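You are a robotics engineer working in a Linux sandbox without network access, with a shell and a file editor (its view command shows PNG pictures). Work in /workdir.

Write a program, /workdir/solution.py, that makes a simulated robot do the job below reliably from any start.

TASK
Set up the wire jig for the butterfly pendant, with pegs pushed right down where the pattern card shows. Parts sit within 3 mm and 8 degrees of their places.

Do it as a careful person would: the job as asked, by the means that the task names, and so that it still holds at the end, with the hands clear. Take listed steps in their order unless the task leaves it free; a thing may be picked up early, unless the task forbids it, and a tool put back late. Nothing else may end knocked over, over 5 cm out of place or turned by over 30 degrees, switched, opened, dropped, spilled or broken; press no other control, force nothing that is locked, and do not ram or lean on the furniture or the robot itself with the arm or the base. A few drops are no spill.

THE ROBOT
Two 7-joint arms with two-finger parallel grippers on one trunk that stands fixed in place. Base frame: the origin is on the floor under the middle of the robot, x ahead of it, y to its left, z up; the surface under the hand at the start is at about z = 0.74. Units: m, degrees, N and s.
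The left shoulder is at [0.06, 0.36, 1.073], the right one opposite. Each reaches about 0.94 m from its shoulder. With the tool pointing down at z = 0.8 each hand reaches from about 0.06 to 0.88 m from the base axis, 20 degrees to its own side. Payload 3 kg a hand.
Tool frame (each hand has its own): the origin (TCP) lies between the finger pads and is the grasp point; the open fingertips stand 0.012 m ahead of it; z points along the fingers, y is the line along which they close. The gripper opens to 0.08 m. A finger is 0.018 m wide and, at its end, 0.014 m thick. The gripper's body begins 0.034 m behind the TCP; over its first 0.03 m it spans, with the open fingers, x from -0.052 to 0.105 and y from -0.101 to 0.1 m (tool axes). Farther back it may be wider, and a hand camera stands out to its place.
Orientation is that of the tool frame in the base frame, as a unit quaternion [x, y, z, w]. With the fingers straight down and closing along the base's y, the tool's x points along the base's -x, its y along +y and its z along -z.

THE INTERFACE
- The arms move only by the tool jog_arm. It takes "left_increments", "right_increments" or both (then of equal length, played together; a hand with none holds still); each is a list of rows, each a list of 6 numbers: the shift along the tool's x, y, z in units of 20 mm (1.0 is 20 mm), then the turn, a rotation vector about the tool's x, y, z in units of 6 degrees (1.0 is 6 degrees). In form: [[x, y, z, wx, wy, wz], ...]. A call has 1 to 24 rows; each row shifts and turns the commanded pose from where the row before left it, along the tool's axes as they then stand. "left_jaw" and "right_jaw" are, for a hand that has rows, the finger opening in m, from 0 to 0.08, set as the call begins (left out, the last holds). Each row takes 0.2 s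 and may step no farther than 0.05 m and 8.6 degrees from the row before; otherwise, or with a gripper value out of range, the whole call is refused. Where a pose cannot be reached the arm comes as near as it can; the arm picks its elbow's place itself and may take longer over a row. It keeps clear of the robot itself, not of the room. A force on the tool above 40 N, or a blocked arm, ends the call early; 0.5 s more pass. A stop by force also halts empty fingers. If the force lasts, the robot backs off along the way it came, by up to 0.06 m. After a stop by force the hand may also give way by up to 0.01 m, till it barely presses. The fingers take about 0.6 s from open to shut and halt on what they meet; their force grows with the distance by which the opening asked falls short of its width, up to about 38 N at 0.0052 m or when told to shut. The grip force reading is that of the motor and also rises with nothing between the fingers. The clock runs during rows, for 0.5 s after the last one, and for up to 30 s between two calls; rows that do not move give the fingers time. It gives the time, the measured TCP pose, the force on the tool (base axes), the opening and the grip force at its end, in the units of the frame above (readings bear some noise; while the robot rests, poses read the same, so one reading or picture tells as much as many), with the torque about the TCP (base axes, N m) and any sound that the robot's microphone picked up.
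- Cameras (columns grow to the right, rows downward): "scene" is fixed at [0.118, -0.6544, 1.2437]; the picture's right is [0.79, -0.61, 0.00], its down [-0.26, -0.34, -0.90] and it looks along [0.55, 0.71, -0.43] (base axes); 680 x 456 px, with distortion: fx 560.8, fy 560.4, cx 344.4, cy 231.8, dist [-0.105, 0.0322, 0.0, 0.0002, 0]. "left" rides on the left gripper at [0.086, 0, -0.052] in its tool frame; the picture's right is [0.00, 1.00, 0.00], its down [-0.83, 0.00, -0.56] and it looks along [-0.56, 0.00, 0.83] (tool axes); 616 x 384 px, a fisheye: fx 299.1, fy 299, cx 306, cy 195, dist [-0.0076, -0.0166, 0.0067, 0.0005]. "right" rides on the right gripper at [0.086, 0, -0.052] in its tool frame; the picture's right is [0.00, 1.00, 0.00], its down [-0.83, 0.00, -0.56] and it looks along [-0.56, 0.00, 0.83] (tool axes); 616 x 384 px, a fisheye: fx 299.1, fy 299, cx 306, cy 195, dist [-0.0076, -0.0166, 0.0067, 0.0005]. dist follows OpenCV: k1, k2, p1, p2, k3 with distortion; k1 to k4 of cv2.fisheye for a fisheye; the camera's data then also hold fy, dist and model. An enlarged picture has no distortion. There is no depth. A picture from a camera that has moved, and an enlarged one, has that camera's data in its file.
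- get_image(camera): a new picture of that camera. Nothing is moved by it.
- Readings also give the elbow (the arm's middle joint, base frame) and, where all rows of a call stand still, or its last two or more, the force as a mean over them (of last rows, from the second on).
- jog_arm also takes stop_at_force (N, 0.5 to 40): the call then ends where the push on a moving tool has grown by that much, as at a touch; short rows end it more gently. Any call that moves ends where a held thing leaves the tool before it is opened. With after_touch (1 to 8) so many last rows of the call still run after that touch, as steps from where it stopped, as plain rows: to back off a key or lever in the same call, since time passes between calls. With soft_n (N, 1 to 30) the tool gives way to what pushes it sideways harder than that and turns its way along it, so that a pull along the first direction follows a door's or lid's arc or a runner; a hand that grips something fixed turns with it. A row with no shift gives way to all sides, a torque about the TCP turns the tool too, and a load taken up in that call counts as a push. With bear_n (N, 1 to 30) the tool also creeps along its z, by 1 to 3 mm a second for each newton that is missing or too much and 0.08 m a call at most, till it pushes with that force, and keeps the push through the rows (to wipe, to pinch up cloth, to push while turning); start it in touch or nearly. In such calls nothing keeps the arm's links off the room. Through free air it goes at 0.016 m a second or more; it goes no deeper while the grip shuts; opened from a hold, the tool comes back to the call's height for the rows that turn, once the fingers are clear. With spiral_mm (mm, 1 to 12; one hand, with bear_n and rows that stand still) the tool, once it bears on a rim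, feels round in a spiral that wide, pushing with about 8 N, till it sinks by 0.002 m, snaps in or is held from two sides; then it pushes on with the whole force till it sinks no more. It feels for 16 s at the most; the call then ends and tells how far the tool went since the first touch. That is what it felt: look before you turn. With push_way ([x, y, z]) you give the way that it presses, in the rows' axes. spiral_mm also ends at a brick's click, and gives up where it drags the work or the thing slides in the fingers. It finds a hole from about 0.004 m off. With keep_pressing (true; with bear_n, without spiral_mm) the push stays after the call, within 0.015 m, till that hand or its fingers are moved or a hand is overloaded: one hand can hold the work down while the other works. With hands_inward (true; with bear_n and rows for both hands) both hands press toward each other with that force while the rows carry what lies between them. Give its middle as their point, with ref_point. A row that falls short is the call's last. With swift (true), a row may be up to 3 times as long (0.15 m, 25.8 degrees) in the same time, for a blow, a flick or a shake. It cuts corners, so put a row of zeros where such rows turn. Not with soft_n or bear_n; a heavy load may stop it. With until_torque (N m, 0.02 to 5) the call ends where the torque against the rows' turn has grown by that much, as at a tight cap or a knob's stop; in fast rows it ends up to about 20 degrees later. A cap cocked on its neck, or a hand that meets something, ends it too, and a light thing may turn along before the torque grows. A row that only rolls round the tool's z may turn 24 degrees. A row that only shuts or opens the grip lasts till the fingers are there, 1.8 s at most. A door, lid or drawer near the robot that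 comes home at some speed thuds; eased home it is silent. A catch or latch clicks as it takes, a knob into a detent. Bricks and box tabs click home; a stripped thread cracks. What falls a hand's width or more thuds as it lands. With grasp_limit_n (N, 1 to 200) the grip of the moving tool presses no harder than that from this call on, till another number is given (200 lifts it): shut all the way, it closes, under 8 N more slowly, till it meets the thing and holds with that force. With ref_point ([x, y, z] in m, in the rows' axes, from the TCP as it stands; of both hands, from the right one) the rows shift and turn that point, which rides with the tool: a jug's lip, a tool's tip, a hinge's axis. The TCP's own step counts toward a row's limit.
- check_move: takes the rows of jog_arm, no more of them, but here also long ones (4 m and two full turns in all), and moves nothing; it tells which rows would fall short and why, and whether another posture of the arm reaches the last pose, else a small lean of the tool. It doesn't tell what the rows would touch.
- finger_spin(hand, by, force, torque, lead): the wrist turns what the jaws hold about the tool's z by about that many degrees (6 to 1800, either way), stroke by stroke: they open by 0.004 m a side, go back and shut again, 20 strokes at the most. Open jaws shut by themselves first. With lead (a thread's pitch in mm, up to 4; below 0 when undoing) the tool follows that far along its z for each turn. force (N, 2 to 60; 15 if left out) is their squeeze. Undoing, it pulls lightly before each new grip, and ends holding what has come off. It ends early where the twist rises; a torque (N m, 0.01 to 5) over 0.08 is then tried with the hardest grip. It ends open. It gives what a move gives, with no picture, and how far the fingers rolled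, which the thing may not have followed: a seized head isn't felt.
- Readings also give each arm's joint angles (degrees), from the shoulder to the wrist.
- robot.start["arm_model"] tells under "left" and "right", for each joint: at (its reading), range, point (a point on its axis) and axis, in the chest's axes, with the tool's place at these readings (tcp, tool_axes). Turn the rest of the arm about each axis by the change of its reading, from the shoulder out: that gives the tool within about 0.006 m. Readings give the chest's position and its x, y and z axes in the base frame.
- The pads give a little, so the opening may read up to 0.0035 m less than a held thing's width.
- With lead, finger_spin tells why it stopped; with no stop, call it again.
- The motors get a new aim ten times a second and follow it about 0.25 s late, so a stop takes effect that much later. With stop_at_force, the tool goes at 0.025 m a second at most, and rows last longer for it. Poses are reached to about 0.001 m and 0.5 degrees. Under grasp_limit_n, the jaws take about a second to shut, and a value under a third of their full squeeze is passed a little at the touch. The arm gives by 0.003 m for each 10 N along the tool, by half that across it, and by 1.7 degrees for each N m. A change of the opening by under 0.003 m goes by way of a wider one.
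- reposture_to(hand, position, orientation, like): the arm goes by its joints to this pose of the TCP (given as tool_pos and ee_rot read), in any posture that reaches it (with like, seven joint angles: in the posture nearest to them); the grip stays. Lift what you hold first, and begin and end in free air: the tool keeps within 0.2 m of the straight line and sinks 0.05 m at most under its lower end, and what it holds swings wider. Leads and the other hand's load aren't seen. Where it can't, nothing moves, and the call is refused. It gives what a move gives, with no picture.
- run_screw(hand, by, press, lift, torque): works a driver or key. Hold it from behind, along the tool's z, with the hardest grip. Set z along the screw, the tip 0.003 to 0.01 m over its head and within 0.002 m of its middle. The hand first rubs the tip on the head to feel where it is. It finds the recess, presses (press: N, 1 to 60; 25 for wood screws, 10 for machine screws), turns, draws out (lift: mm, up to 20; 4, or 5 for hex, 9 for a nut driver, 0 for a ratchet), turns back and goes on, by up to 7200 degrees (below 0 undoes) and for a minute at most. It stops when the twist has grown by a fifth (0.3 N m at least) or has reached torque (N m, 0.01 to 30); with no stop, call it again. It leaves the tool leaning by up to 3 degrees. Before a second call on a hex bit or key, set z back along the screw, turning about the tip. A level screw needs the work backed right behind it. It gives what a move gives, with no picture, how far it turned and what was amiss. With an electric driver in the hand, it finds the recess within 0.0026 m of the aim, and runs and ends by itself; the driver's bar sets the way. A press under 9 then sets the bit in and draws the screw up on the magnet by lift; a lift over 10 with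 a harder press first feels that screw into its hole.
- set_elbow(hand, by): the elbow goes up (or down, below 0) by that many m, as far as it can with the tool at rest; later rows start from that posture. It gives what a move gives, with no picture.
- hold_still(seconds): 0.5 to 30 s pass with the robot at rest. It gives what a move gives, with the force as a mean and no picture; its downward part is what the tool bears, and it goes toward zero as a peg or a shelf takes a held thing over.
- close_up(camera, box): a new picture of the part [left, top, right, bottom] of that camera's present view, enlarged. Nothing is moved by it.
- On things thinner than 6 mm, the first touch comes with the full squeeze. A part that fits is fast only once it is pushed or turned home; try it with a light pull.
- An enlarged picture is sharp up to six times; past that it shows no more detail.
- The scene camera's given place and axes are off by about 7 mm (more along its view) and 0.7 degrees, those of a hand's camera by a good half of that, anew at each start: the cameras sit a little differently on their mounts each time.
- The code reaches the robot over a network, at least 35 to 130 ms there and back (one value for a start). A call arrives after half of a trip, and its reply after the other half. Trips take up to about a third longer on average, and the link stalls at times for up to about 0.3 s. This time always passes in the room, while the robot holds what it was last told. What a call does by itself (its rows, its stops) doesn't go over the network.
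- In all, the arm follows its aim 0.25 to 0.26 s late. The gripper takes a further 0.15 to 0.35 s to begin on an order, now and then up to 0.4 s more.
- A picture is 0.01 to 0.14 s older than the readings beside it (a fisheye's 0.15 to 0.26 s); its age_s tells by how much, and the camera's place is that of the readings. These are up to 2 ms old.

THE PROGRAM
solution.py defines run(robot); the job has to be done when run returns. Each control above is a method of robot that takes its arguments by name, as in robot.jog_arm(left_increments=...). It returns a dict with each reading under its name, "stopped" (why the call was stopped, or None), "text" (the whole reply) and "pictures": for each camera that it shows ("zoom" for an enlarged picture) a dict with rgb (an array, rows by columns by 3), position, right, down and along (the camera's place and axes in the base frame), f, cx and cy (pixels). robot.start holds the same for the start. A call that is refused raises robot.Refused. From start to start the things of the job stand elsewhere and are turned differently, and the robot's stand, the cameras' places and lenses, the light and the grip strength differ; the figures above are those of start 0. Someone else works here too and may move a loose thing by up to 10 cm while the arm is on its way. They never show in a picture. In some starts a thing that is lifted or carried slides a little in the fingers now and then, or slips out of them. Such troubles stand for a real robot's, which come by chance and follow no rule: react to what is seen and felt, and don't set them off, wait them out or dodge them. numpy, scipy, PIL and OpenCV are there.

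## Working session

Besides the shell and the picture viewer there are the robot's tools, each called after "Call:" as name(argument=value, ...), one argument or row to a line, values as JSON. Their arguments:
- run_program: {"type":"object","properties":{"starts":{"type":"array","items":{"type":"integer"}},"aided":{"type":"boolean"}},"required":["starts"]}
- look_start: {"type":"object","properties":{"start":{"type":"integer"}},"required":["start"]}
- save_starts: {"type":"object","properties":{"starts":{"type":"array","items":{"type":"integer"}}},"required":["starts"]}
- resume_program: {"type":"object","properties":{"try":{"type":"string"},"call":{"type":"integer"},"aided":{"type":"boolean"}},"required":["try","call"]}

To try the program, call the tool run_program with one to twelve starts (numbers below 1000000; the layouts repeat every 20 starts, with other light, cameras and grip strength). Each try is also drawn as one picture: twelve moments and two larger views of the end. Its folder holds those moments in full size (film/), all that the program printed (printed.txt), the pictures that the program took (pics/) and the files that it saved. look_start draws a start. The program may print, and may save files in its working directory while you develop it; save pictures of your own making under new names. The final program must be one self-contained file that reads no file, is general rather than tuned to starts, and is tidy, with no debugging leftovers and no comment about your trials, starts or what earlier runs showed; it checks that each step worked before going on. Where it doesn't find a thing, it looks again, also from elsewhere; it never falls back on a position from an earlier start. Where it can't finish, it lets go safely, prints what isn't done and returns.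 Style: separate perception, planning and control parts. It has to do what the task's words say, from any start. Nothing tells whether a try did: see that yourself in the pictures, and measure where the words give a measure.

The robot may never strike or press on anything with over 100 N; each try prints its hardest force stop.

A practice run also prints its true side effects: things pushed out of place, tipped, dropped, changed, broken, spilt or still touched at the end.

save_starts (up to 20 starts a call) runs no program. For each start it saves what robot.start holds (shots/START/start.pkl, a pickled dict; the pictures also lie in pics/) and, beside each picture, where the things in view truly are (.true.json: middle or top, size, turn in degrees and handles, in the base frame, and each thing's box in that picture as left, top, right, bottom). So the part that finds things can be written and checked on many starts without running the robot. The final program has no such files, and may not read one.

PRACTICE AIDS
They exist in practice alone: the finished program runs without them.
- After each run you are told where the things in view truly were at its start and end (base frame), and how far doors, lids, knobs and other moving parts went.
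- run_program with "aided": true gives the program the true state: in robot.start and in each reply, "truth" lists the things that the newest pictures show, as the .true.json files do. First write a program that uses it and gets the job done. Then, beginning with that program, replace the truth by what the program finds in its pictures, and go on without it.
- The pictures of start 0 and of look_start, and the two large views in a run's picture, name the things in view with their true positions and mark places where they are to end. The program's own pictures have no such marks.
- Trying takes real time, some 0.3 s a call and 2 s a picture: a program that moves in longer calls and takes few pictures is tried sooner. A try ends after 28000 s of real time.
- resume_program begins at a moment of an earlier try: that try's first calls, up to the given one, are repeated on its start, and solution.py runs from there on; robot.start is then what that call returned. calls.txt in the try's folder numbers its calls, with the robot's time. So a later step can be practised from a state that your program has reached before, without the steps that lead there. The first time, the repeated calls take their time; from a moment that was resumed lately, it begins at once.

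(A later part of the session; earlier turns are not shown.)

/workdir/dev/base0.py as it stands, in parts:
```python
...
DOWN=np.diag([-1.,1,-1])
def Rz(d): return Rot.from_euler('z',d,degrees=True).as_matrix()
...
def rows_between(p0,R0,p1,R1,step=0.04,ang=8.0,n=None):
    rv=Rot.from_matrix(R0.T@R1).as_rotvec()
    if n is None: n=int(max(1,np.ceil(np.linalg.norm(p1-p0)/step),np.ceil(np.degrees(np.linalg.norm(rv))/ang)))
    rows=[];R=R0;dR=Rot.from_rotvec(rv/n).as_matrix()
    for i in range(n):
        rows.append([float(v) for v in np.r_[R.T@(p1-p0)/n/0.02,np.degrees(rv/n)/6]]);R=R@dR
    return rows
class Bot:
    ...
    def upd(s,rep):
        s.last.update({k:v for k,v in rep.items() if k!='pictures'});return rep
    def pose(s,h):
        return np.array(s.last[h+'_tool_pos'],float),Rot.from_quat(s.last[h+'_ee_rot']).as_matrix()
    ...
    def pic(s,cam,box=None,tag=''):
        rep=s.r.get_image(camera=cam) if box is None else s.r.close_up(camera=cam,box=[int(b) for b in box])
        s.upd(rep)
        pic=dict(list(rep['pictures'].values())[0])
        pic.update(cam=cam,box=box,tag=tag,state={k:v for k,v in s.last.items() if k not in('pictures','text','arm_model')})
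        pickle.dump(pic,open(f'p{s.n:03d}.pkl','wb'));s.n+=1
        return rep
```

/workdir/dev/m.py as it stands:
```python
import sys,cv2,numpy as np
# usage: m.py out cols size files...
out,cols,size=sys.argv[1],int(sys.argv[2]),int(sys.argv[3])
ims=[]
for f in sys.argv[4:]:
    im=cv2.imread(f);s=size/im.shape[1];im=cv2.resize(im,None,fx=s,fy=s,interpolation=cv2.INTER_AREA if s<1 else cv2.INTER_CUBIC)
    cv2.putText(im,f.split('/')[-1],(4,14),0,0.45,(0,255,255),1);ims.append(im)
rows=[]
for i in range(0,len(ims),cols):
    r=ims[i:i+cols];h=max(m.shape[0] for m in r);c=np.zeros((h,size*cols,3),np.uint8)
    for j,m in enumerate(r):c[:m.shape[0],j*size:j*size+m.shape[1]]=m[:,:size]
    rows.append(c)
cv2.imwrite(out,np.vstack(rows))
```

```bash
cd /workdir/runs/004_start11/pics; ls | grep png | tr '\n' ' '; python3 ../../../dev/m.py /workdir/dev/v1.png 4 480 $(ls *zoom.png | sed -n '1p;2p;4p;5p;9p;10p;11p;12p;15p;18p;20p;22p')
```

```text
000_left.png 000_right.png 000_scene.png 049_left.png 050_zoom.png 054_left.png 055_zoom.png 058_left.png 059_zoom.png 063_left.png 064_zoom.png 067_left.png 068_zoom.png 072_left.png 073_zoom.png 077_left.png 078_zoom.png 081_left.png 082_zoom.png 086_left.png 087_zoom.png 090_left.png 091_zoom.png 095_zoom.png 099_right.png 100_zoom.png 103_right.png 104_zoom.png 108_right.png 109_zoom.png 113_right.png 114_zoom.png 117_right.png 118_zoom.png 122_right.png 123_zoom.png 127_right.png 128_zoom.png 131_right.png 132_zoom.png 136_right.png 137_zoom.png 140_right.png 141_zoom.png 145_zoom.png 
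```

View /workdir/dev/v1.png

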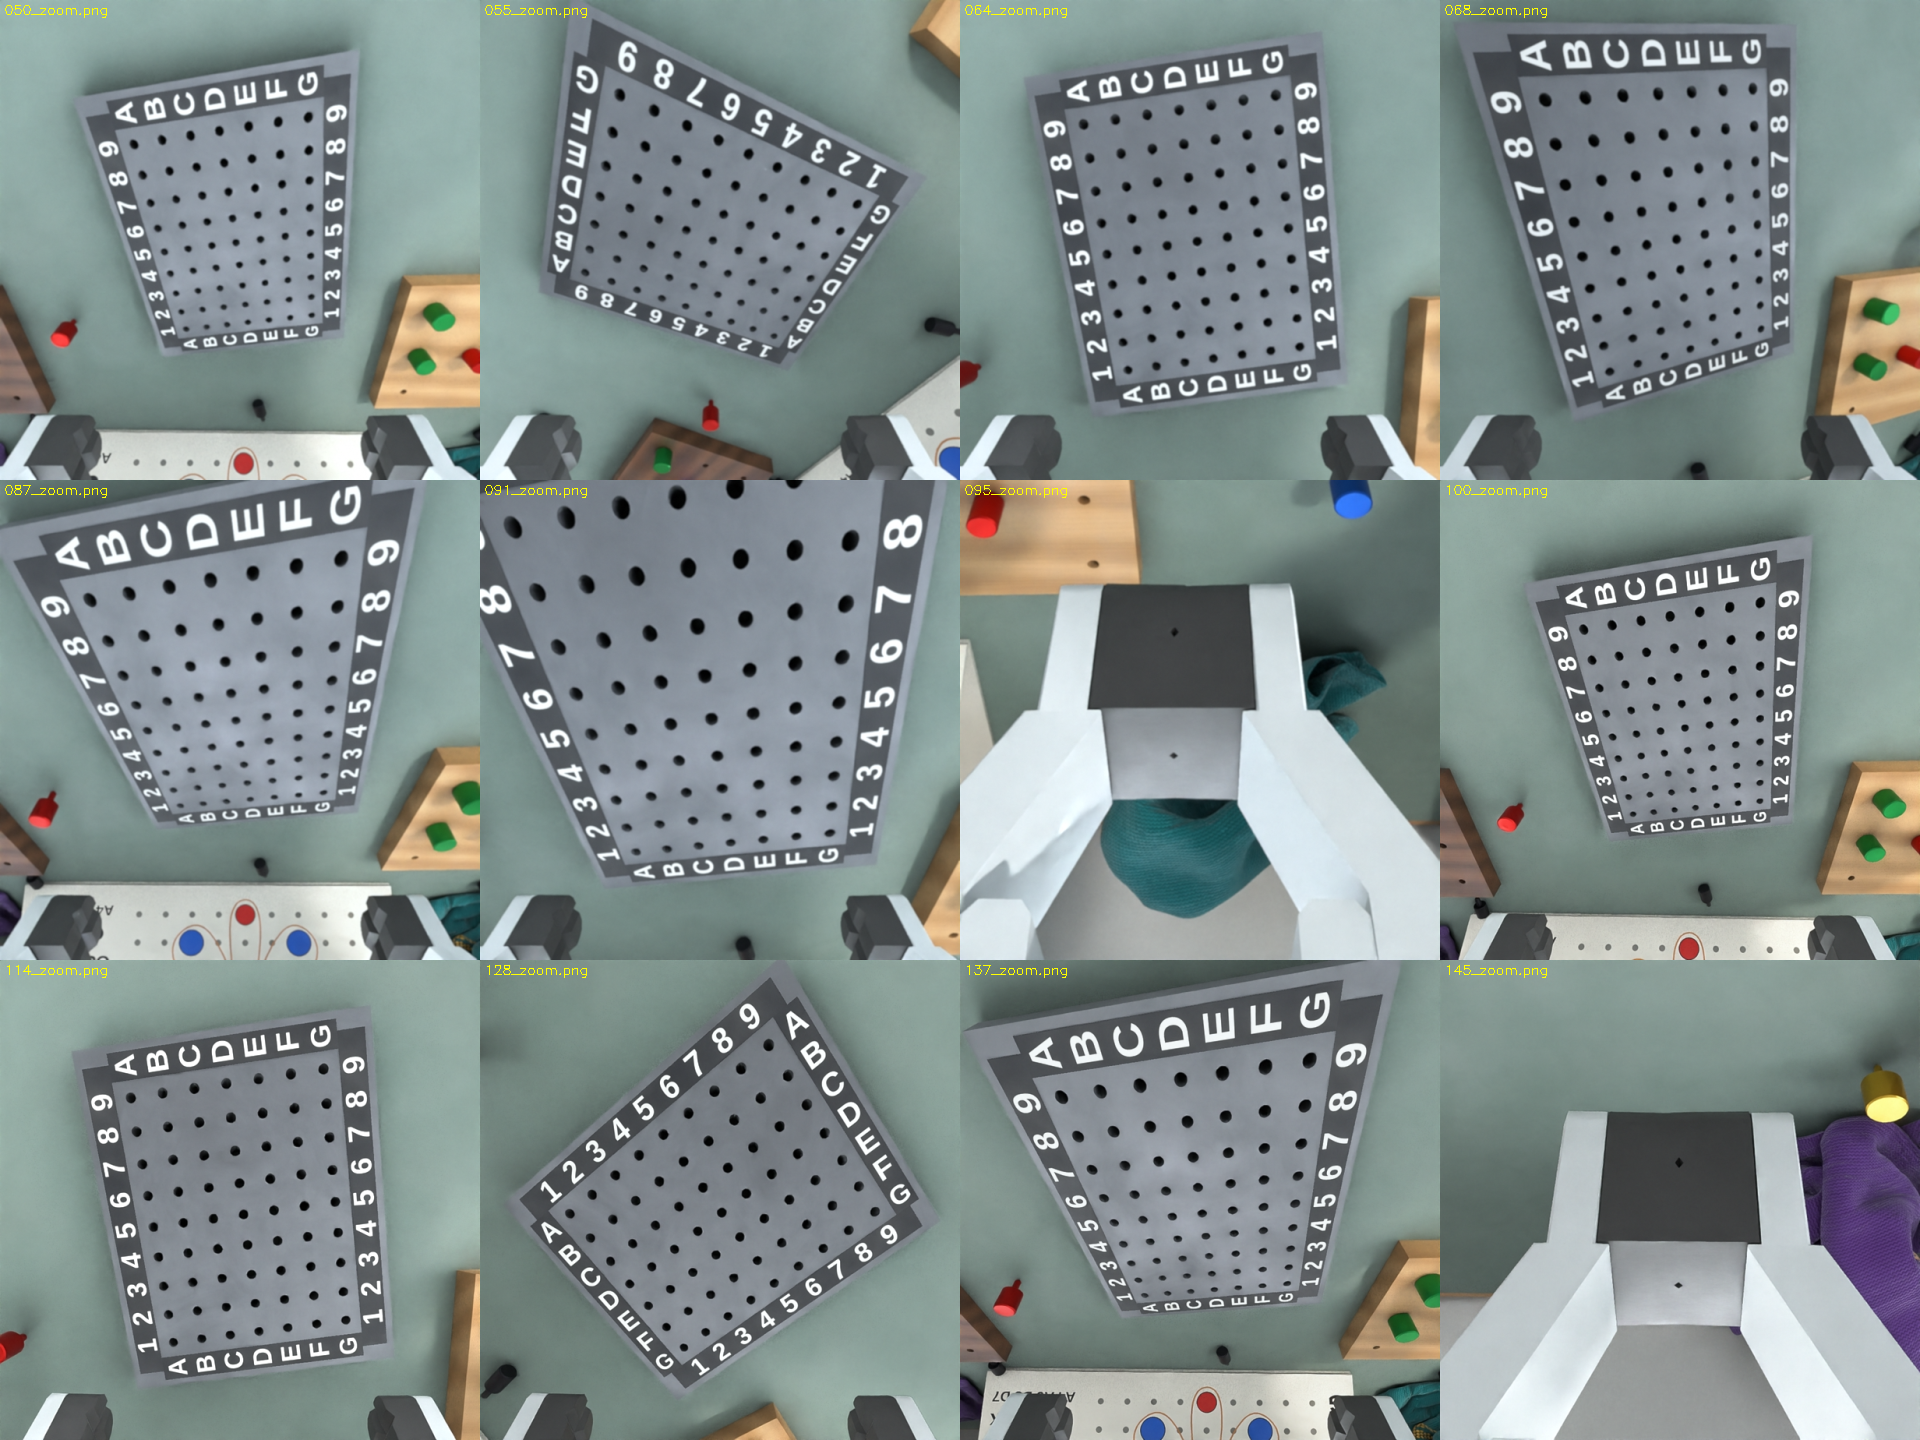

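```bash
cd /workdir; mkdir -p src; cat > src/10_head.py <<'E'
"""Set up a wire jig: read the pattern card and push the pegs into the plate."""
import itertools
from dataclasses import dataclass, field

import cv2
import numpy as np
from scipy import ndimage
from scipy.optimize import least_squares, minimize
from scipy.spatial import cKDTree
from scipy.spatial.transform import Rotation

# Dimensions of the kit, in metres.
TABLE_Z = 0.74
PITCH = 0.018
COLUMNS, ROWS = 9, 7
PLATE_SIZE = np.array([0.200, 0.164, 0.016])
BLOCK_SIZE = np.array([0.144, 0.144, 0.018])
HOLE_RADIUS = 0.0026
HEAD_LENGTH, PIN_LENGTH, PIN_RADIUS = 0.018, 0.012, 0.0024
HEAD_RADIUS = {"gold": 0.012, "blue": 0.0095, "green": 0.0085, "red": 0.008, "black": 0.0065}

UP = np.array([0.0, 0.0, 1.0])
TOOL_DOWN = np.diag([-1.0, 1.0, -1.0])
SIDE = {"left": 1.0, "right": -1.0}


def rot(axis, degrees):
    return Rotation.from_euler(axis, degrees, degrees=True).as_matrix()


def unit(vector):
    return vector / np.linalg.norm(vector, axis=-1, keepdims=True)


def wrap(degrees):
    return (degrees + 180.0) % 360.0 - 180.0


def heading(vector):
    return np.degrees(np.arctan2(vector[1], vector[0]))


def angle_between(a, b):
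    return np.degrees(np.arccos(np.clip(unit(a) @ unit(b), -1.0, 1.0)))


@dataclass
class Pose:
    """A rigid frame: origin p, and axes as the columns of R."""
    p: np.ndarray
    R: np.ndarray

    def __matmul__(self, other):
        return Pose(self.p + self.R @ other.p, self.R @ other.R)

    def inverse(self):
        return Pose(-self.R.T @ self.p, self.R.T)

    def to_world(self, points):
        return np.asarray(points) @ self.R.T + self.p

    def to_local(self, points):
        return (np.asarray(points) - self.p) @ self.R

    def shifted(self, offset):
        return Pose(self.p + offset, self.R)

    @staticmethod
    def from_vector(vector):
        return Pose(np.array(vector[:3], float), Rotation.from_rotvec(vector[3:6]).as_matrix())


E
cat > src/20_camera.py <<'E'
# ----------------------------------------------------------------------------
# Perception: cameras
# ----------------------------------------------------------------------------

class View:
    """A picture together with the model of the camera that took it."""

    def __init__(self, picture, correction=None):
        self.rgb = np.ascontiguousarray(picture["rgb"], dtype=np.uint8)
        self.size = np.array(self.rgb.shape[1::-1])
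        self.focal = np.array([picture["f"], picture.get("fy", picture["f"])], float)
        self.centre = np.array([picture["cx"], picture["cy"]], float)
        self.model = picture.get("model")
        self.dist = picture.get("dist")
        axes = np.column_stack([picture["right"], picture["down"], picture["along"]])
        self.stated = Pose(np.array(picture["position"], float), Rotation.from_matrix(axes).as_matrix())
        self.pose = self.stated if correction is None else self.stated @ correction

    def _bend(self, angle):
        """Distance from the optical centre, in focal lengths, of a ray at this angle."""
        k = self.dist
        if self.model == "fisheye":
            a2 = angle ** 2
            return angle * (1 + a2 * (k[0] + a2 * (k[1] + a2 * (k[2] + a2 * k[3]))))
        radius = np.tan(np.minimum(angle, 1.5))
        if self.model == "radial":
            return radius * (1 + k[0] * radius ** 2 + k[1] * radius ** 4)
        return radius

    def project_local(self, local):
        across = np.maximum(np.hypot(local[..., 0], local[..., 1]), 1e-12)
        scale = self._bend(np.arctan2(across, local[..., 2])) / across
        return local[..., :2] * scale[..., None] * self.focal + self.centre

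    def project(self, points):
        return self.project_local(self.pose.to_local(points))

    def rays(self, pixels):
        flat = (np.asarray(pixels, float) - self.centre) / self.focal
        radius = np.maximum(np.linalg.norm(flat, axis=-1, keepdims=True), 1e-12)
        angles = np.linspace(0.0, 1.4, 1400)
        angle = np.interp(radius, self._bend(angles), angles)
        return np.concatenate([flat / radius * np.sin(angle), np.cos(angle)], axis=-1) @ self.pose.R.T

    def on_level(self, pixels, height):
        """Where the rays of these pixels meet a level plane."""
        rays = self.rays(pixels)
        return self.pose.p + rays * (height - self.pose.p[2]) / np.minimum(rays[..., 2:], -1e-3)

    def contains(self, pixels, margin=0):
        return np.all((pixels >= margin) & (pixels <= self.size - 1 - margin), axis=-1)

    def rectified(self, frame, half_size, step):
        """The picture as seen square-on in the x-y plane of a frame, with y running up."""
        xs = np.arange(-half_size[0], half_size[0] + step / 2, step)
        ys = np.arange(half_size[1], -half_size[1] - step / 2, -step)
        x, y = np.meshgrid(xs, ys)
        points = frame.to_world(np.dstack([x, y, np.zeros_like(x)]))
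        return sample(self.rgb, self.project(points)), points


def sample(image, pixels):
    """Image values at sub-pixel places, given as a 2-D array of pixel pairs."""
    pixels = np.clip(pixels, -1e4, 1e4).astype(np.float32)
    return cv2.remap(image, pixels, None, cv2.INTER_LINEAR, borderMode=cv2.BORDER_REPLICATE)


def grey_of(rgb):
    return rgb.astype(np.float32).mean(axis=-1)


E
cat > src/30_plate.py <<'E'
# ----------------------------------------------------------------------------
# Perception: the plate, and the hand cameras' calibration on its holes
# ----------------------------------------------------------------------------

ALL_CELLS = np.array(list(itertools.product(range(COLUMNS), range(ROWS))))


def cell_offsets(cells, pitch=PITCH):
    """Places of (column, row) cells in a frame at the grid's middle; row A is at +y."""
    cells = np.asarray(cells, float)
    x = (cells[..., 0] - (COLUMNS - 1) / 2) * pitch
    y = ((ROWS - 1) / 2 - cells[..., 1]) * pitch
    return np.stack([x, y, np.zeros_like(x)], axis=-1)


def cell_name(cell):
    return f"{'ABCDEFG'[cell[1]]}{cell[0] + 1}"


def dark_spots(view, near, reach):
    """Hole-sized dark spots on an even ground, in the level plane through a point."""
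    step = 0.0007
    flat, points = view.rectified(Pose(near, np.eye(3)), (reach, reach), step)
    grey = cv2.GaussianBlur(grey_of(flat), (0, 0), 0.0009 / step) + 4.0
    ring = np.array([np.roll(grey, (round(0.0055 / step * np.sin(a)), round(0.0055 / step * np.cos(a))), (0, 1))
                     for a in np.arange(8) * np.pi / 4])
    depth = 1 - grey / ring.min(axis=0)
    peaks = (depth > 0.2) & (grey == ndimage.minimum_filter(grey, 7)) & (ring.min(axis=0) > 0.6 * ring.max(axis=0))
    labels, count = ndimage.label(ndimage.binary_dilation(peaks, iterations=2))
    return np.array([points[labels == k].mean(axis=0) for k in range(1, count + 1)]).reshape(-1, 3)


def grow_lattice(spots, seed, step_x, step_y):
    """Integer coordinates of the spots that lie on the lattice through a seed spot."""
    index = (spots - seed) @ np.linalg.inv(np.array([step_x, step_y]))
    for reach in (1, 2, 4, 8, 8):
        nearest = np.round(index)
        on_grid = (np.abs(index - nearest).max(axis=1) < 0.17) & (np.abs(nearest).max(axis=1) <= reach)
        if on_grid.sum() < 5:
            return None
        if reach <= 2:
            padded = np.column_stack([spots, np.ones(len(spots))])
            index = padded @ np.linalg.lstsq(padded[on_grid], nearest[on_grid], rcond=None)[0]
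        else:
            homography = cv2.findHomography(spots[on_grid], nearest[on_grid])[0]
            if homography is None:
                return None
            index = cv2.perspectiveTransform(spots[None], homography)[0]
    return np.flatnonzero(on_grid), nearest[on_grid].astype(int)


def full_grid(members, index):
    """Cells of lattice members that span the whole grid, else None; half a turn stays open."""
    for turned in (index, index[:, ::-1] * [1, -1]):
        best = None
        for origin in itertools.product(np.unique(turned[:, 0]), np.unique(turned[:, 1])):
            inside = np.all((turned >= origin) & (turned < np.add(origin, (COLUMNS, ROWS))), axis=1)
            if best is None or inside.sum() > best[0].sum():
                best = inside, turned[inside] - origin
        inside, cells = best
        borders = [(cells[:, 0] == 0), (cells[:, 0] == COLUMNS - 1), (cells[:, 1] == 0), (cells[:, 1] == ROWS - 1)]
        if inside.sum() >= 25 and (~inside).sum() <= 3 and min(b.sum() for b in borders) >= 2:
            return members[inside], cells
    return None


def level_fit(cells, points):
    """The level frame that carries these cells to these points."""
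    local = cell_offsets(cells)
    a, b = local - local.mean(axis=0), points - points.mean(axis=0)
    yaw = np.degrees(np.arctan2(np.sum(a[:, 0] * b[:, 1] - a[:, 1] * b[:, 0]), np.sum(a[:, :2] * b[:, :2])))
    return Pose(points.mean(axis=0) - rot("z", yaw) @ local.mean(axis=0), rot("z", yaw))


def hole_rim_centre(view, grey, point):
    """Middle of the circular rim round a dark spot, or None if the rim is not a hole's."""
    angles = np.arange(24) * np.pi / 12
    spokes = np.column_stack([np.cos(angles), np.sin(angles), np.zeros(24)])
    radii = np.linspace(0.0, 0.0052, 53)
    for _ in range(2):
        pixels = view.project(point + spokes[:, None] * radii[:, None])
        if not view.contains(pixels).all():
            return None
        profile = sample(grey, pixels)
        if profile[:, :8].mean() > 0.8 * np.percentile(profile[:, -6:], 10):
            return None
        slope = np.maximum(np.gradient(profile, axis=1), 0)[:, 12:44] ** 4 + 1e-9
        rim = (slope @ radii[12:44]) / slope.sum(axis=1)
        design = np.column_stack([spokes[:, :2], np.ones(24)])
        fit = np.linalg.lstsq(design, rim, rcond=None)[0]
        point = point + [fit[0], fit[1], 0.0]
    is_round = np.std(rim - design @ fit) < 0.0003 and abs(fit[2] - HOLE_RADIUS) < 0.0008
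    return point if is_round else None


def glyph(character, size=24):
    canvas = np.zeros((120, 120), np.uint8)
    cv2.putText(canvas, character, (20, 95), cv2.FONT_HERSHEY_SIMPLEX, 3.0, 255, 12)
    x, y, w, h = cv2.boundingRect(canvas)
    side = int(h * 1.5)
    patch = cv2.getRectSubPix(canvas, (side, side), (x + w / 2, y + h / 2))
    return cv2.GaussianBlur(cv2.resize(patch, (size, size), interpolation=cv2.INTER_AREA), (0, 0), 1.0)


def label_score(view, cells, pixels):
    """How well the print round the grid reads as 1 to 9 and A to G for this numbering."""
    points = view.on_level(pixels, TABLE_Z + PLATE_SIZE[2])
    homography = cv2.findHomography(cells.astype(float), points[:, :2])[0]
    labels = [(str(c + 1), (c, r)) for c in range(COLUMNS) for r in (-0.93, ROWS - 0.07)]
    labels += [("ABCDEFG"[r], (c, r)) for r in range(ROWS) for c in (-0.93, COLUMNS - 0.07)]
    offsets = np.dstack(np.meshgrid(*[(np.arange(30) - 14.5) / 24] * 2))
    grey = grey_of(view.rgb)
    scores = []
    for character, place in labels:
        flat = cv2.perspectiveTransform(offsets + place, homography)
        patch = view.project(np.dstack([flat, np.full((30, 30), points[0, 2])]))
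        if view.contains(patch).all():
            match = cv2.matchTemplate(sample(grey, patch), glyph(character).astype(np.float32), cv2.TM_CCOEFF_NORMED)
            scores.append(match.max())
    return np.mean(scores) if scores else 0.0


def find_holes(view, near, reach):
    """The plate's holes in a view, as (cells, pixels) numbered by the printed labels, or None."""
    spots = dark_spots(view, near, reach)
    if len(spots) < 25:
        return None
    flat = spots[:, :2].copy()
    gaps, neighbours = cKDTree(flat).query(flat, 5)
    for seed in np.argsort(np.abs(gaps[:, 1:] - PITCH).sum(axis=1))[:8]:
        step = flat[neighbours[seed, 1]] - flat[seed]
        lattice = grow_lattice(flat, flat[seed], step, np.array([step[1], -step[0]]))
        grid = lattice and full_grid(*lattice)
        if grid and abs(np.linalg.norm(step) / PITCH - 1) < 0.25:
            break
    else:
        return None
    members, cells = grid
    options = [cells, [COLUMNS - 1, ROWS - 1] - cells]
    scores = [label_score(view, option, view.project(spots[members])) for option in options]
    if abs(scores[0] - scores[1]) < 0.08:
        return None
    return refine_holes(view, options[int(np.argmax(scores))], spots[members])


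def refine_holes(view, cells, points):
    grey = grey_of(view.rgb)
    rims = [hole_rim_centre(view, grey, point) for point in points]
    good = [k for k, rim in enumerate(rims) if rim is not None]
    if len(good) < 8:
        return None
    return cells[good], view.project(np.array([rims[k] for k in good]))


E
cat > dev/lib.py <<'E'
import glob,pickle,numpy as np
np.set_printoptions(suppress=True,linewidth=200,precision=4)
def source(upto='99'):
    return ''.join(open(f).read() for f in sorted(glob.glob('/workdir/src/[0-9]*.py')) if f.split('/')[-1][:2]<=upto)
open('/tmp/sol_all.py','w').write(source())
import sys;sys.path.insert(0,'/tmp')
from sol_all import *
def loadrun(n):
    return [pickle.load(open(f,'rb')) for f in sorted(glob.glob(f'/workdir/runs/{n}*/p[0-9]*.pkl'))]
E
cat > dev/cal.py <<'E'
from lib import *
import time
P=loadrun('004')
obs=[]
for p in P:
    v=View(p);t=time.time();h=find_holes(v,np.array([0.555,0.08,0.756]),0.15)
    if h is None: print('none');continue
    f=level_fit(h[0],v.on_level(h[1],0.756))
    print(p['cam'],p['box'],len(h[0]),f.p,round(heading(f.R[:,0]),2),round(time.time()-t,2),label_score(v,h[0],h[1]),label_score(v,[8,6]-h[0],h[1]))
    obs.append((p['cam'],p['box'] is not None,v,h))
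def solve(ob,foc=False,pitch=False):
    def res(x):
        pl=Pose(x[:3],rot('z',x[3]));out=[]
        for c,z,v,h in ob:
            cam=v.stated@Pose.from_vector(x[4:10])
            uv=v.project_local(cam.to_local(pl.to_world(cell_offsets(h[0])*(1+x[11]*pitch))))
            uv=(uv-v.centre)*(1+x[10]*foc)+v.centre
            out.append((uv-h[1]).ravel())
        return np.r_[np.concatenate(out),x[10:]*0.01]
    r=least_squares(res,np.r_[0.555,0.08,0.756,-172,np.zeros(8)],x_scale='jac')
    print(len(ob),r.x[:3]*1e3,r.x[3].round(2),(r.x[4:7]*1e3).round(2),np.degrees(r.x[7:10]).round(2),r.x[10:],'rms',np.sqrt(np.mean(r.fun**2)).round(3))
for c in('left','right'):
    for z in(False,True):
        ob=[o for o in obs if o[0]==c and o[1]==z];print(c,z)
        solve(ob);solve(ob,True);solve(ob,True,True);solve(ob[:5]);solve(ob[5:])
E
cd dev; python3 cal.py
```

```text
left None 63 [0.551  0.0763 0.756 ] -172.19 0.12 0.87951183 0.66999173
left [146, 0, 466, 300] 63 [0.5513 0.0767 0.756 ] -172.17 0.1 0.85809237 0.6103325
left None 63 [0.5505 0.0818 0.756 ] -172.2 0.09 0.9046726 0.6813221
left [146, 0, 466, 300] 63 [0.5509 0.0816 0.756 ] -172.19 0.1 0.8713852 0.6145477
left None 63 [0.5507 0.0813 0.756 ] -172.25 0.09 0.9071136 0.67418057
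left [146, 0, 466, 300] 63 [0.5511 0.0812 0.756 ] -172.21 0.1 0.8612536 0.6000204
left None 63 [0.5515 0.0765 0.756 ] -172.24 0.09 0.90180486 0.66560096
left [146, 0, 466, 300] 63 [0.5517 0.0768 0.756 ] -172.23 0.09 0.85979 0.6012993
left None 63 [0.5511 0.0761 0.756 ] -172.16 0.09 0.88593847 0.6660748
left [146, 0, 466, 300] 63 [0.5514 0.0764 0.756 ] -172.15 0.1 0.85101396 0.59511584
left None 63 [0.5515 0.0763 0.756 ] -172.28 0.09 0.9001194 0.67687094
left [146, 0, 466, 300] 63 [0.5517 0.0765 0.756 ] -172.25 0.1 0.87130255 0.61926824
left None 62 [0.556  0.0748 0.756 ] -172.24 0.09 0.8949188 0.66329604
left [146, 0, 466, 300] 63 [0.5558 0.0752 0.756 ] -172.22 0.09 0.8563297 0.59980506
left None 62 [0.5545 0.0742 0.756 ] -172.23 0.09 0.8750589 0.6707168
left [146, 0, 466, 300] 63 [0.5545 0.0747 0.756 ] -172.19 0.1 0.84911734 0.60879767
left None 63 [0.5501 0.0766 0.756 ] -172.22 0.09 0.8715113 0.6818612
left [146, 0, 466, 300] 63 [0.5506 0.0769 0.756 ] -172.19 0.09 0.84108657 0.6004423
none
left [146, 0, 466, 300] 59 [0.5517 0.0768 0.756 ] -172.17 0.09 0.8288448 0.59702885
none
right None 63 [0.5581 0.08   0.756 ] -172.39 0.09 0.87661076 0.6345736
right [146, 0, 466, 300] 63 [0.5585 0.0804 0.756 ] -172.34 0.1 0.8115196 0.558781
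right None 61 [0.5574 0.0769 0.756 ] -172.43 0.09 0.89357096 0.64256096
right [146, 0, 466, 300] 63 [0.558  0.0767 0.756 ] -172.41 0.09 0.8269938 0.56863534
right None 63 [0.5578 0.0768 0.756 ] -172.44 0.09 0.88465405 0.6282934
right [146, 0, 466, 300] 63 [0.5582 0.0767 0.756 ] -172.44 0.09 0.8194349 0.56110096
right None 63 [0.5585 0.0795 0.756 ] -172.47 0.09 0.87848485 0.6258568
right [146, 0, 466, 300] 63 [0.5587 0.0798 0.756 ] -172.48 0.1 0.8099475 0.55302304
right None 62 [0.5583 0.0796 0.756 ] -172.41 0.09 0.87469995 0.6290063
right [146, 0, 466, 300] 63 [0.5586 0.0799 0.756 ] -172.4 0.09 0.80801046 0.5546801
right None 63 [0.5585 0.0796 0.756 ] -172.5 0.09 0.8828977 0.63556916
right [146, 0, 466, 300] 63 [0.5588 0.0799 0.756 ] -172.44 0.1 0.8216057 0.56459796
right None 62 [0.5563 0.0816 0.756 ] -172.46 0.09 0.87515765 0.6259825
right [146, 0, 466, 300] 63 [0.5562 0.082  0.756 ] -172.45 0.1 0.81714845 0.5589366
right None 62 [0.5569 0.082  0.756 ] -172.4 0.09 0.876826 0.6330147
right [146, 0, 466, 300] 63 [0.5569 0.0825 0.756 ] -172.35 0.1 0.815831 0.56455076
right None 61 [0.5591 0.08   0.756 ] -172.31 0.1 0.86382973 0.63568586
right [146, 0, 466, 300] 63 [0.5595 0.0803 0.756 ] -172.27 0.1 0.8003375 0.55113137
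right None 57 [0.5588 0.0796 0.756 ] -172.37 0.09 0.85484123 0.6180986
right [146, 0, 466, 300] 62 [0.559  0.0797 0.756 ] -172.35 0.09 0.7924874 0.55561996
none
left False
9 [555.196   79.5823 755.5896] -172.11 [2.63 2.66 2.59] [-0.16  0.14 -0.08] [0. 0.] rms 0.208
9 [555.1983  79.5834 755.6111] -172.1 [2.62 2.54 3.37] [-0.19  0.14 -0.08] [-0.0038  0.    ] rms 0.207
9 [555.1982  79.5834 755.6115] -172.1 [2.62 2.54 3.35] [-0.19  0.14 -0.09] [-0.0038  0.0002] rms 0.207
5 [555.2665  79.5238 755.3719] -171.6 [2.35 3.09 2.86] [-0.04  0.32 -0.54] [0. 0.] rms 0.193
4 [555.0831  79.6564 755.6947] -172.25 [2.86 2.4  2.48] [-0.23  0.07  0.04] [0. 0.] rms 0.193
left True
10 [555.1712  79.5696 755.8477] -172.25 [2.65 2.28 2.65] [-0.18  0.01  0.06] [0. 0.] rms 0.233
10 [555.1774  79.5707 755.8621] -172.23 [2.64 2.2  2.95] [-0.21  0.02  0.04] [-0.0021  0.    ] rms 0.229
10 [555.1768  79.568  755.8424] -172.22 [2.61 2.03 3.42] [-0.2   0.03  0.03] [ 0.0004 -0.0046] rms 0.225
5 [555.2337  79.4974 755.5689] -171.72 [2.34 3.08 2.95] [ 0.03  0.2  -0.42] [0. 0.] rms 0.161
5 [555.0692  79.6375 755.9482] -172.22 [2.7  1.98 2.56] [-0.26  0.03  0.04] [0. 0.] rms 0.211
right False
10 [555.5509  78.9506 755.8574] -171.87 [-0.17 -3.89  0.72] [-0.24 -0.03 -0.6 ] [0. 0.] rms 0.264
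10 [555.5538  78.9513 755.8707] -171.87 [-0.17 -3.97  1.17] [-0.27 -0.03 -0.6 ] [-0.0023  0.    ] rms 0.263
10 [555.5532  78.951  755.8648] -171.86 [-0.18 -3.98  1.24] [-0.26 -0.03 -0.6 ] [-0.0013 -0.0014] rms 0.263
5 [555.4906  78.8942 755.4355] -171.97 [ 0.02 -4.17  1.  ] [-0.28 -0.12 -0.53] [0. 0.] rms 0.237
5 [555.744   78.9221 756.1858] -172.18 [ 0.09 -3.07  0.62] [-0.08 -0.2  -0.33] [0. 0.] rms 0.233
right True
10 [555.5247  78.934  755.9383] -171.96 [-0.15 -3.85  0.86] [-0.14 -0.14 -0.52] [0. 0.] rms 0.31
10 [555.5235  78.9338 755.9356] -171.96 [-0.15 -3.83  0.81] [-0.14 -0.14 -0.52] [0.0004 0.    ] rms 0.31
10 [555.523   78.9334 755.9325] -171.96 [-0.15 -3.86  0.9 ] [-0.13 -0.14 -0.52] [ 0.0008 -0.0009] rms 0.31
5 [555.456   78.8645 755.4368] -172.0 [ 0.   -4.01  1.29] [-0.14 -0.21 -0.5 ] [0. 0.] rms 0.252
5 [555.7012  78.9134 756.2637] -172.26 [ 0.1  -3.06  0.75] [ 0.02 -0.31 -0.25] [0. 0.] rms 0.237
```

```bash
cd /workdir; cat > dev/base1.py <<'E'
class Bot2(Bot):
    def __init__(s,robot):
        super().__init__(robot);s.cmd={h:s.pose(h) for h in('left','right')}
    def sync(s,h,g=1.0):
        p,R=s.pose(h);p0,R0=s.cmd[h]
        s.cmd[h]=(p0+g*(p-p0),Rot.from_rotvec(g*Rot.from_matrix(R@R0.T).as_rotvec()).as_matrix()@R0)
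    def go(s,h,p,R=None,step=0.04,ang=8.0,jaw=None,quiet=False,still=0,g=0.0,**kw):
        p0,R0=s.cmd[h];p=np.array(p,float)
        if R is None:R=R0
        rows=rows_between(p0,R0,p,R,step,ang)+[[0]*6]*still
        s.cmd[h]=(p,R)
        for i in range(0,len(rows),24):
            a={h+'_increments':rows[i:i+24]};a.update(kw)
            if jaw is not None:a[h+'_jaw']=jaw
            rep=s.upd(s.r.jog_arm(**a))
            if rep['stopped']:print('STOP',rep['stopped']);s.sync(h);break
        s.sync(h,g)
        p1,R1=s.pose(h)
        if not quiet:print('go',h,np.round(p,4),'err',np.round((p1-p)*1e3,1),np.round(np.degrees(Rot.from_matrix(R1@R.T).as_rotvec()),1),'F',s.last[h+'_ft_force'],'w',s.last[h+'_grip_width'],'t',s.last['time'],s.extra(rep))
        return rep
    def extra(s,rep):
        return [l for l in rep['text'].split('\n') if not l.startswith(('time','left_','right_','chest','left joints','right joints'))] or ''
    def jaw(s,h,w,**kw):
        rep=super().jaw(h,w,**kw);print(s.extra(rep));return rep
    def still(s,h,n=1,**kw):
        rep=s.upd(s.r.jog_arm(**{h+'_increments':[[0]*6]*n},**kw))
        print('still',kw,s.last[h+'_tool_pos'],'F',s.last[h+'_ft_force'],'w',s.last[h+'_grip_width'],rep['stopped'],s.last['time'],s.extra(rep));return rep
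np.set_printoptions(suppress=True,linewidth=200)
Z=np.array([0,0,1.])
E
cat dev/base0.py dev/base1.py > solution.py; cat >> solution.py <<'E'
def run(robot):
    b=Bot2(robot);h='left'
    pc=np.array([0.55517,0.07957,0.756]);PR=Rz(-172.2)
    hole=lambda c,r: pc+PR@np.array([(c-4)*.018,(3-r)*.018,0])
    b.go('right',[0.45,-0.4,1.0],DOWN,g=.3)
    b.go(h,[0.66,0.292,0.83],DOWN,jaw=0.03,g=.3)
    b.go(h,[0.66,0.292,0.773],step=.015)
    b.pic(h,[256,190,356,290])
    b.jaw(h,0)
    b.pic(h,[256,190,356,290])
    for z in (1,2,3,5,8,12,16): b.go(h,[0.66,0.292,0.773+z*1e-3],still=3)
    b.go(h,[0.66,0.292,0.83])
    b.pic(h,[256,190,356,290])
    H=hole(4,4)+Z*0.027
    b.go(h,H+Z*.04);b.go(h,H+Z*.003,step=.01)
    b.pic(h,[256,190,356,290]);b.pic(h)
    for z in range(2,-18,-1):
        b.go(h,H+Z*z*1e-3,still=3)
        if abs(b.last['left_ft_force'][2])>20:break
    b.pic(h,[256,190,356,290])
    for z in range(z+2,5,2): b.go(h,H+Z*z*1e-3,still=3)
    for off in ([0,0],[1,0],[0,1.5],[-2,0],[2,2]):
        print('OFF',off)
        o=np.r_[off,0]*1e-3
        b.go(h,H+o+Z*.006);b.go(h,H+o+Z*.002)
        b.go(h,H+o-Z*.008,step=0.002,stop_at_force=4)
        b.still(h,3,bear_n=10,spiral_mm=4)
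        print('rel',(b.pose(h)[0]-H)*1e3);b.sync(h)
        b.go(h,b.pose(h)[0]+Z*0.018,step=.005)
        b.pic(h,[256,190,356,290])
    b.go(h,H+Z*.002)
    b.still(h,3,bear_n=20,spiral_mm=4);b.sync(h)
    b.jaw(h,0.022)
    b.go(h,H+Z*.04,step=.01)
    b.pic(h,[226,100,386,260])
E
```

```text
(no output)
```

Call:
run_program(
  starts=[11],
  aided=true,
)

```text
start 11: the program ran to its end; ended at 124 s after 85 calls; force stops 0; side effects: none; picture: runs/005_start11/film.png
truly, at the start (base frame, m): wire jig plate middle [0.555, 0.08, 0.748], turned -172.0 degrees; blue jig peg middle [0.651, 0.474, 0.755], turned -113.0 degrees; gold jig peg middle [0.556, 0.307, 0.755], turned -174.0 degrees; red jig peg middle [0.66, 0.292, 0.761], turned 91.0 degrees; black jig peg middle [0.786, 0.369, 0.746], turned 58.0 degrees; black jig peg middle [0.753, 0.106, 0.746], turned -76.0 degrees; black jig peg middle [0.507, -0.179, 0.746], turned -150.0 degrees; red jig peg middle [0.635, -0.068, 0.755], turned -168.0 degrees; blue jig peg middle [0.67, -0.19, 0.761], turned 90.0 degrees; red jig peg middle [0.67, -0.238, 0.761], turned 90.0 degrees; black jig peg middle [0.773, -0.148, 0.746], turned 85.0 degrees; gold jig peg middle [0.746, -0.287, 0.755], turned 129.0 degrees; green jig peg middle [0.622, -0.142, 0.761], turned 90.0 degrees; dark peg block middle [0.67, -0.19, 0.749], turned -90.0 degrees; green jig peg middle [0.613, 0.243, 0.761], turned 91.0 degrees; green jig peg middle [0.661, 0.244, 0.761], turned 91.0 degrees
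truly, at the end (base frame, m): wire jig plate middle [0.555, 0.08, 0.748], turned -172.0 degrees; blue jig peg middle [0.651, 0.474, 0.755], turned -113.0 degrees; gold jig peg middle [0.556, 0.307, 0.755], turned -174.0 degrees; red jig peg middle [0.553, 0.098, 0.759], turned 96.0 degrees; black jig peg middle [0.786, 0.369, 0.746], turned 58.0 degrees; black jig peg middle [0.753, 0.106, 0.746], turned -76.0 degrees; black jig peg middle [0.507, -0.179, 0.746], turned -150.0 degrees; red jig peg middle [0.635, -0.068, 0.755], turned -168.0 degrees; blue jig peg middle [0.67, -0.19, 0.761], turned 90.0 degrees; red jig peg middle [0.67, -0.238, 0.761], turned 90.0 degrees; black jig peg middle [0.773, -0.148, 0.746], turned 85.0 degrees; gold jig peg middle [0.746, -0.287, 0.755], turned 129.0 degrees; green jig peg middle [0.614, 0.243, 0.761], turned 91.0 degrees; green jig peg middle [0.662, 0.244, 0.761], turned 91.0 degrees; pale peg block middle [0.661, 0.292, 0.749], turned -89.0 degrees; green jig peg middle [0.622, -0.142, 0.761], turned 90.0 degrees
 'spiral_mm': 4} [0.5503, 0.0978, 0.769] F [0.6, -0.4, 0.7] w 0.0146 stopped in row 3 (left hand): it sank and bears again, or is held from two sides; the commanded pose is now the measured one 103.6 ['the left tool went since the first touch: [-0.0011, 0.0002, -0.0106]', 'stopped in row 3 (left hand): it sank and bears again, or is held from two sides; the commanded pose is now the measured one']
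rel [ -2.4271197    0.39653887 -14.        ]
go left [0.5503 0.0978 0.787 ] err [0.6 0.8 0.6] [-0.1  0.  -0. ] F [0.3, 0.0, -0.2] w 0.0146 t 105.0 
OFF [2, 2]
go left [0.5547 0.0994 0.789 ] err [ 0.9  0.4 -0.3] [-0.1  0.  -0. ] F [0.0, 0.7, -0.3] w 0.0146 t 105.9 
go left [0.5547 0.0994 0.785 ] err [0.6 0.1 0.7] [-0.1 -0.1 -0. ] F [0.0, 0.3, -0.2] w 0.0146 t 106.7 
STOP stopped in row 5 (left hand): the force on the tool changed by as much as was asked; the commanded pose now lies on the row's line, as far along as the tool got
go left [0.5547 0.0994 0.775 ] err [ 0.5 -0.   6. ] [-0.1 -0.1 -0. ] F [-0.4, 0.2, -0.4] w 0.0146 t 108.3 ["stopped in row 5 (left hand): the force on the tool changed by as much as was asked; the commanded pose now lies on the row's line, as far along as the tool got"]
still {'bear_n': 10, 'spiral_mm': 4} [0.5512, 0.0988, 0.7689] F [-0.7, -0.4, 0.8] w 0.0149 stopped in row 3 (left hand): it sank and bears again, or is held from two sides; the commanded pose is now the measured one 115.5 ['the left tool went since the first touch: [-0.0046, -0.0005, -0.0121]', 'stopped in row 3 (left hand): it sank and bears again, or is held from two sides; the commanded pose is now the measured one']
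rel [ -1.5271197    1.39653887 -14.1       ]
go left [0.5512 0.0988 0.7869] err [-0.4  0.1 -0.2] [ 0. -0. -0.] F [-0.8, -0.8, -0.7] w 0.0149 t 116.8 
go left [0.5527 0.0974 0.785 ] err [-0.9 -0.5 -0.2] [ 0.   0.1 -0. ] F [-0.8, 0.2, -0.4] w 0.0149 t 117.8 
still {'bear_n': 20, 'spiral_mm': 4} [0.551, 0.0981, 0.7686] F [-1.0, -0.4, 1.4] w 0.0149 stopped in row 3 (left hand): it sank and bears again, or is held from two sides; the commanded pose is now the measured one 120.9 ['the left tool went since the first touch: [-0.0011, 0.0009, -0.0115]', 'stopped in row 3 (left hand): it sank and bears again, or is held from two sides; the commanded pose is now the measured one']
jaw left 0.022 0.0216 0.0 F [0.0, 1.0, -0.1] [0.551, 0.0981, 0.7686] None t 122.1

go left [0.5527 0.0974 0.823 ] err [ 0.8  0.2 -1.1] [-0.  -0.1 -0. ] F [-0.6, -0.1, -0.2] w 0.0216 t 123.9
```

```bash
cd /workdir; head -52 runs/005*/printed.txt | cut -c1-250; cd runs/005*/pics;  python3 ../../../dev/m.py /workdir/dev/v1.png 4 480 $(ls *zoom.png)
```

```text
go right [ 0.45 -0.4   1.  ] err [-2.1  0.   1.2] [ 0.1 -0.1  0.1] F [0.1, 0.4, -0.3] w 0.0799 t 2.0 
go left [0.66  0.292 0.83 ] err [-0.8 -1.1  1.9] [ 0.   0.1 -0.1] F [0.6, -0.6, 0.5] w 0.0306 t 4.2 
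go left [0.66  0.292 0.773] err [-0.9 -0.2  0.1] [-0.  -0.1 -0.1] F [0.6, -0.4, 0.0] w 0.0306 t 5.6 
jaw left 0 0.0147 21.6 F [-0.1, 0.1, -0.5] [0.6589, 0.2918, 0.7726] None t 7.0

go left [0.66  0.292 0.774] err [-1.1 -0.2 -0.4] [-0.  -0.  -0.1] F [-0.7, -0.6, -0.4] w 0.0147 t 8.5 
go left [0.66  0.292 0.775] err [-0.4  0.4 -0.5] [-0.  -0.  -0.1] F [-0.2, 0.0, -0.3] w 0.0147 t 9.9 
go left [0.66  0.292 0.776] err [-0.4  0.3 -0.4] [-0.  -0.  -0.1] F [-0.3, 0.0, -0.2] w 0.0147 t 11.3 
go left [0.66  0.292 0.778] err [-0.4  0.3 -0.4] [-0.  -0.  -0.1] F [-0.4, 0.0, -1.3] w 0.0147 t 12.7 
go left [0.66  0.292 0.781] err [-0.3 -0.5 -0.5] [-0.  -0.  -0.1] F [-1.1, -0.5, -0.8] w 0.0147 t 14.1 
go left [0.66  0.292 0.785] err [-0.3  0.3 -0.3] [-0.  -0.  -0.1] F [0.4, 0.1, -0.7] w 0.0147 t 15.5 
go left [0.66  0.292 0.789] err [-0.4  0.2 -0.7] [-0.  -0.  -0.1] F [0.2, 0.1, 0.8] w 0.0147 t 16.9 
go left [0.66  0.292 0.83 ] err [-0.3  0.8  0.2] [-0.  -0.  -0.1] F [-0.3, -0.8, -0.1] w 0.0147 t 17.9 
go left [0.5527 0.0974 0.823 ] err [ 1.5  0.2 -0.1] [ 0.1 -0.1  0. ] F [-0.2, 0.5, 0.5] w 0.0147 t 19.9 
go left [0.5527 0.0974 0.786 ] err [ 0.2 -0.7  0.1] [-0.  -0.  -0.1] F [0.7, -0.2, 0.7] w 0.0147 t 21.3 
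go left [0.5527 0.0974 0.785 ] err [ 0.3 -0.9  0.2] [-0.  -0.  -0.1] F [0.1, -0.3, -0.5] w 0.0147 t 22.9 
go left [0.5527 0.0974 0.784 ] err [ 0.2 -0.9  0. ] [-0.  -0.  -0.1] F [1.1, -0.4, -0.5] w 0.0147 t 24.3 
go left [0.5527 0.0974 0.783 ] err [ 0.3 -1.   0.2] [-0.  -0.  -0.1] F [0.4, -0.5, -0.2] w 0.0147 t 25.7 
go left [0.5527 0.0974 0.782 ] err [-0.2  0.1  0.2] [-0.  -0.  -0.1] F [-0.3, -0.1, -0.2] w 0.0147 t 27.1 
go left [0.5527 0.0974 0.781 ] err [-0.3  0.2  0.4] [ 0.   0.1 -0.1] F [-3.5, -0.9, 1.7] w 0.0147 t 28.5 
go left [0.5527 0.0974 0.78  ] err [-0.4  0.3  1.3] [ 0.   0.1 -0.1] F [-3.2, -0.3, 2.9] w 0.0147 t 29.9 
go left [0.5527 0.0974 0.779 ] err [-0.7  0.4  1.9] [-0.  -0.  -0.1] F [-1.7, 1.6, 4.9] w 0.0147 t 31.3 
go left [0.5527 0.0974 0.778 ] err [-0.9  0.5 -0.2] [ 0.   0.1 -0.1] F [-3.0, -0.2, 0.2] w 0.0147 t 32.7 
go left [0.5527 0.0974 0.777 ] err [-0.9  0.1  0.7] [0.  0.1 0. ] F [-2.1, 1.1, -0.1] w 0.0147 t 34.1 
go left [0.5527 0.0974 0.776 ] err [-0.8  0.2  0. ] [-0.  -0.  -0.1] F [0.0, 1.4, 0.2] w 0.0147 t 35.5 
go left [0.5527 0.0974 0.775 ] err [-0.6  0.1  0.7] [ 0.1  0.2 -0.1] F [-4.0, 1.3, 1.1] w 0.0147 t 36.9 
go left [0.5527 0.0974 0.774 ] err [-0.7  0.2  0.7] [ 0.1  0.2 -0.1] F [-3.8, 0.6, 0.6] w 0.0147 t 38.3 
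go left [0.5527 0.0974 0.773 ] err [-0.8 -0.1  0.7] [0.1 0.1 0. ] F [-1.9, 2.7, 0.6] w 0.0147 t 39.7 
go left [0.5527 0.0974 0.772 ] err [-0.9  0.3  0.2] [0.1 0.1 0. ] F [-2.2, 3.1, 0.8] w 0.0147 t 41.1 
go left [0.5527 0.0974 0.771 ] err [-0.9  0.3  0.3] [-0.  -0.  -0.1] F [-0.1, -0.2, 0.6] w 0.0147 t 42.5 
go left [0.5527 0.0974 0.77  ] err [-0.9  0.2  0.8] [ 0.1 -0.   0. ] F [-3.0, 2.1, 1.4] w 0.0147 t 43.9 
go left [0.5527 0.0974 0.769 ] err [-0.8  0.2  1.6] [ 0.1 -0.   0. ] F [-4.2, 3.3, 5.0] w 0.0147 t 45.3 
go left [0.5527 0.0974 0.768 ] err [-0.8  0.2  2.6] [ 0.1 -0.   0. ] F [-5.1, 3.3, 8.0] w 0.0147 t 46.7 
go left [0.5527 0.0974 0.767 ] err [-0.8  0.2  3.6] [ 0.1 -0.   0. ] F [-5.4, 4.4, 10.6] w 0.0147 t 48.1 
go left [0.5527 0.0974 0.766 ] err [-0.8  0.2  4.6] [ 0.1 -0.1  0. ] F [-6.2, 4.7, 11.7] w 0.0147 t 49.5 
go left [0.5527 0.0974 0.768 ] err [-0.8  0.2  2.6] [ 0.1 -0.   0. ] F [-3.9, 3.9, 7.7] w 0.0147 t 51.1 
go left [0.5527 0.0974 0.77  ] err [-0.8  0.2  0.6] [ 0.1 -0.   0. ] F [-3.5, 3.4, 3.5] w 0.0147 t 52.5 
go left [0.5527 0.0974 0.772 ] err [-0.8  0.2 -1. ] [0.1 0.1 0. ] F [-1.7, 2.0, -1.5] w 0.0147 t 54.0 
go left [0.5527 0.0974 0.774 ] err [-0.7  0.1 -1.5] [0.1 0.1 0. ] F [-1.9, 3.0, -1.1] w 0.0147 t 55.3 
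go left [0.5527 0.0974 0.776 ] err [-0.8  0.2 -1.2] [0.1 0.1 0. ] F [-1.6, 1.9, -1.7] w 0.0147 t 56.7 
go left [0.5527 0.0974 0.778 ] err [-0.7 -0.  -1.7] [0.1 0.1 0. ] F [-2.5, 3.4, -0.9] w 0.0147 t 58.1 
go left [0.5527 0.0974 0.78  ] err [-0.7  0.2 -0.2] [-0.  -0.  -0.1] F [-1.3, 1.5, 0.9] w 0.0147 t 59.5 
go left [0.5527 0.0974 0.782 ] err [-0.7  0.3 -0.7] [-0.  -0.  -0.1] F [0.4, -0.2, -0.5] w 0.0147 t 60.9 
go left [0.5527 0.0974 0.784 ] err [-0.1  0.8 -0.4] [-0.  -0.  -0.1] F [0.2, -0.9, 0.2] w 0.0147 t 62.3 
go left [0.5527 0.0974 0.786 ] err [ 0.3 -0.4 -1.1] [-0.  -0.  -0.1] F [-0.2, -0.1, 0.4] w 0.0147 t 63.7 
OFF [0, 0]
go left [0.5527 0.0974 0.789 ] err [-0.6  0.2 -0.4] [-0.  -0.1 -0.1] F [-0.2, -0.8, -0.9] w 0.0147 t 64.5 
go left [0.5527 0.0974 0.785 ] err [-0.5  0.6 -0.4] [-0.  -0.  -0.1] F [1.1, -1.1, -0.4] w 0.0147 t 65.3 
STOP stopped in row 6 (left hand): the force on the tool changed by as much as was asked; the commanded pose now lies on the row's line, as far along as the tool got
go left [0.5527 0.0974 0.775 ] err [-0.8  0.3  2.7] [-0.  -0.  -0.1] F [0.2, 0.9, -0.5] w 0.0147 t 67.2 ["stopped in row 6 (left hand): the force on the tool changed by as much as was asked; the commanded pose now lies on the row's line, as far along
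still {'bear_n': 10, 'spiral_mm': 4} [0.55, 0.0987, 0.7698] F [0.5, -0.5, -0.5] w 0.0146 stopped in row 3 (left hand): it sank and bears again, or is held from two sides; the commanded pose is now the measured one 77.6 ['the left tool went since the 
rel [ -2.7271197    1.29653887 -13.2       ]
```

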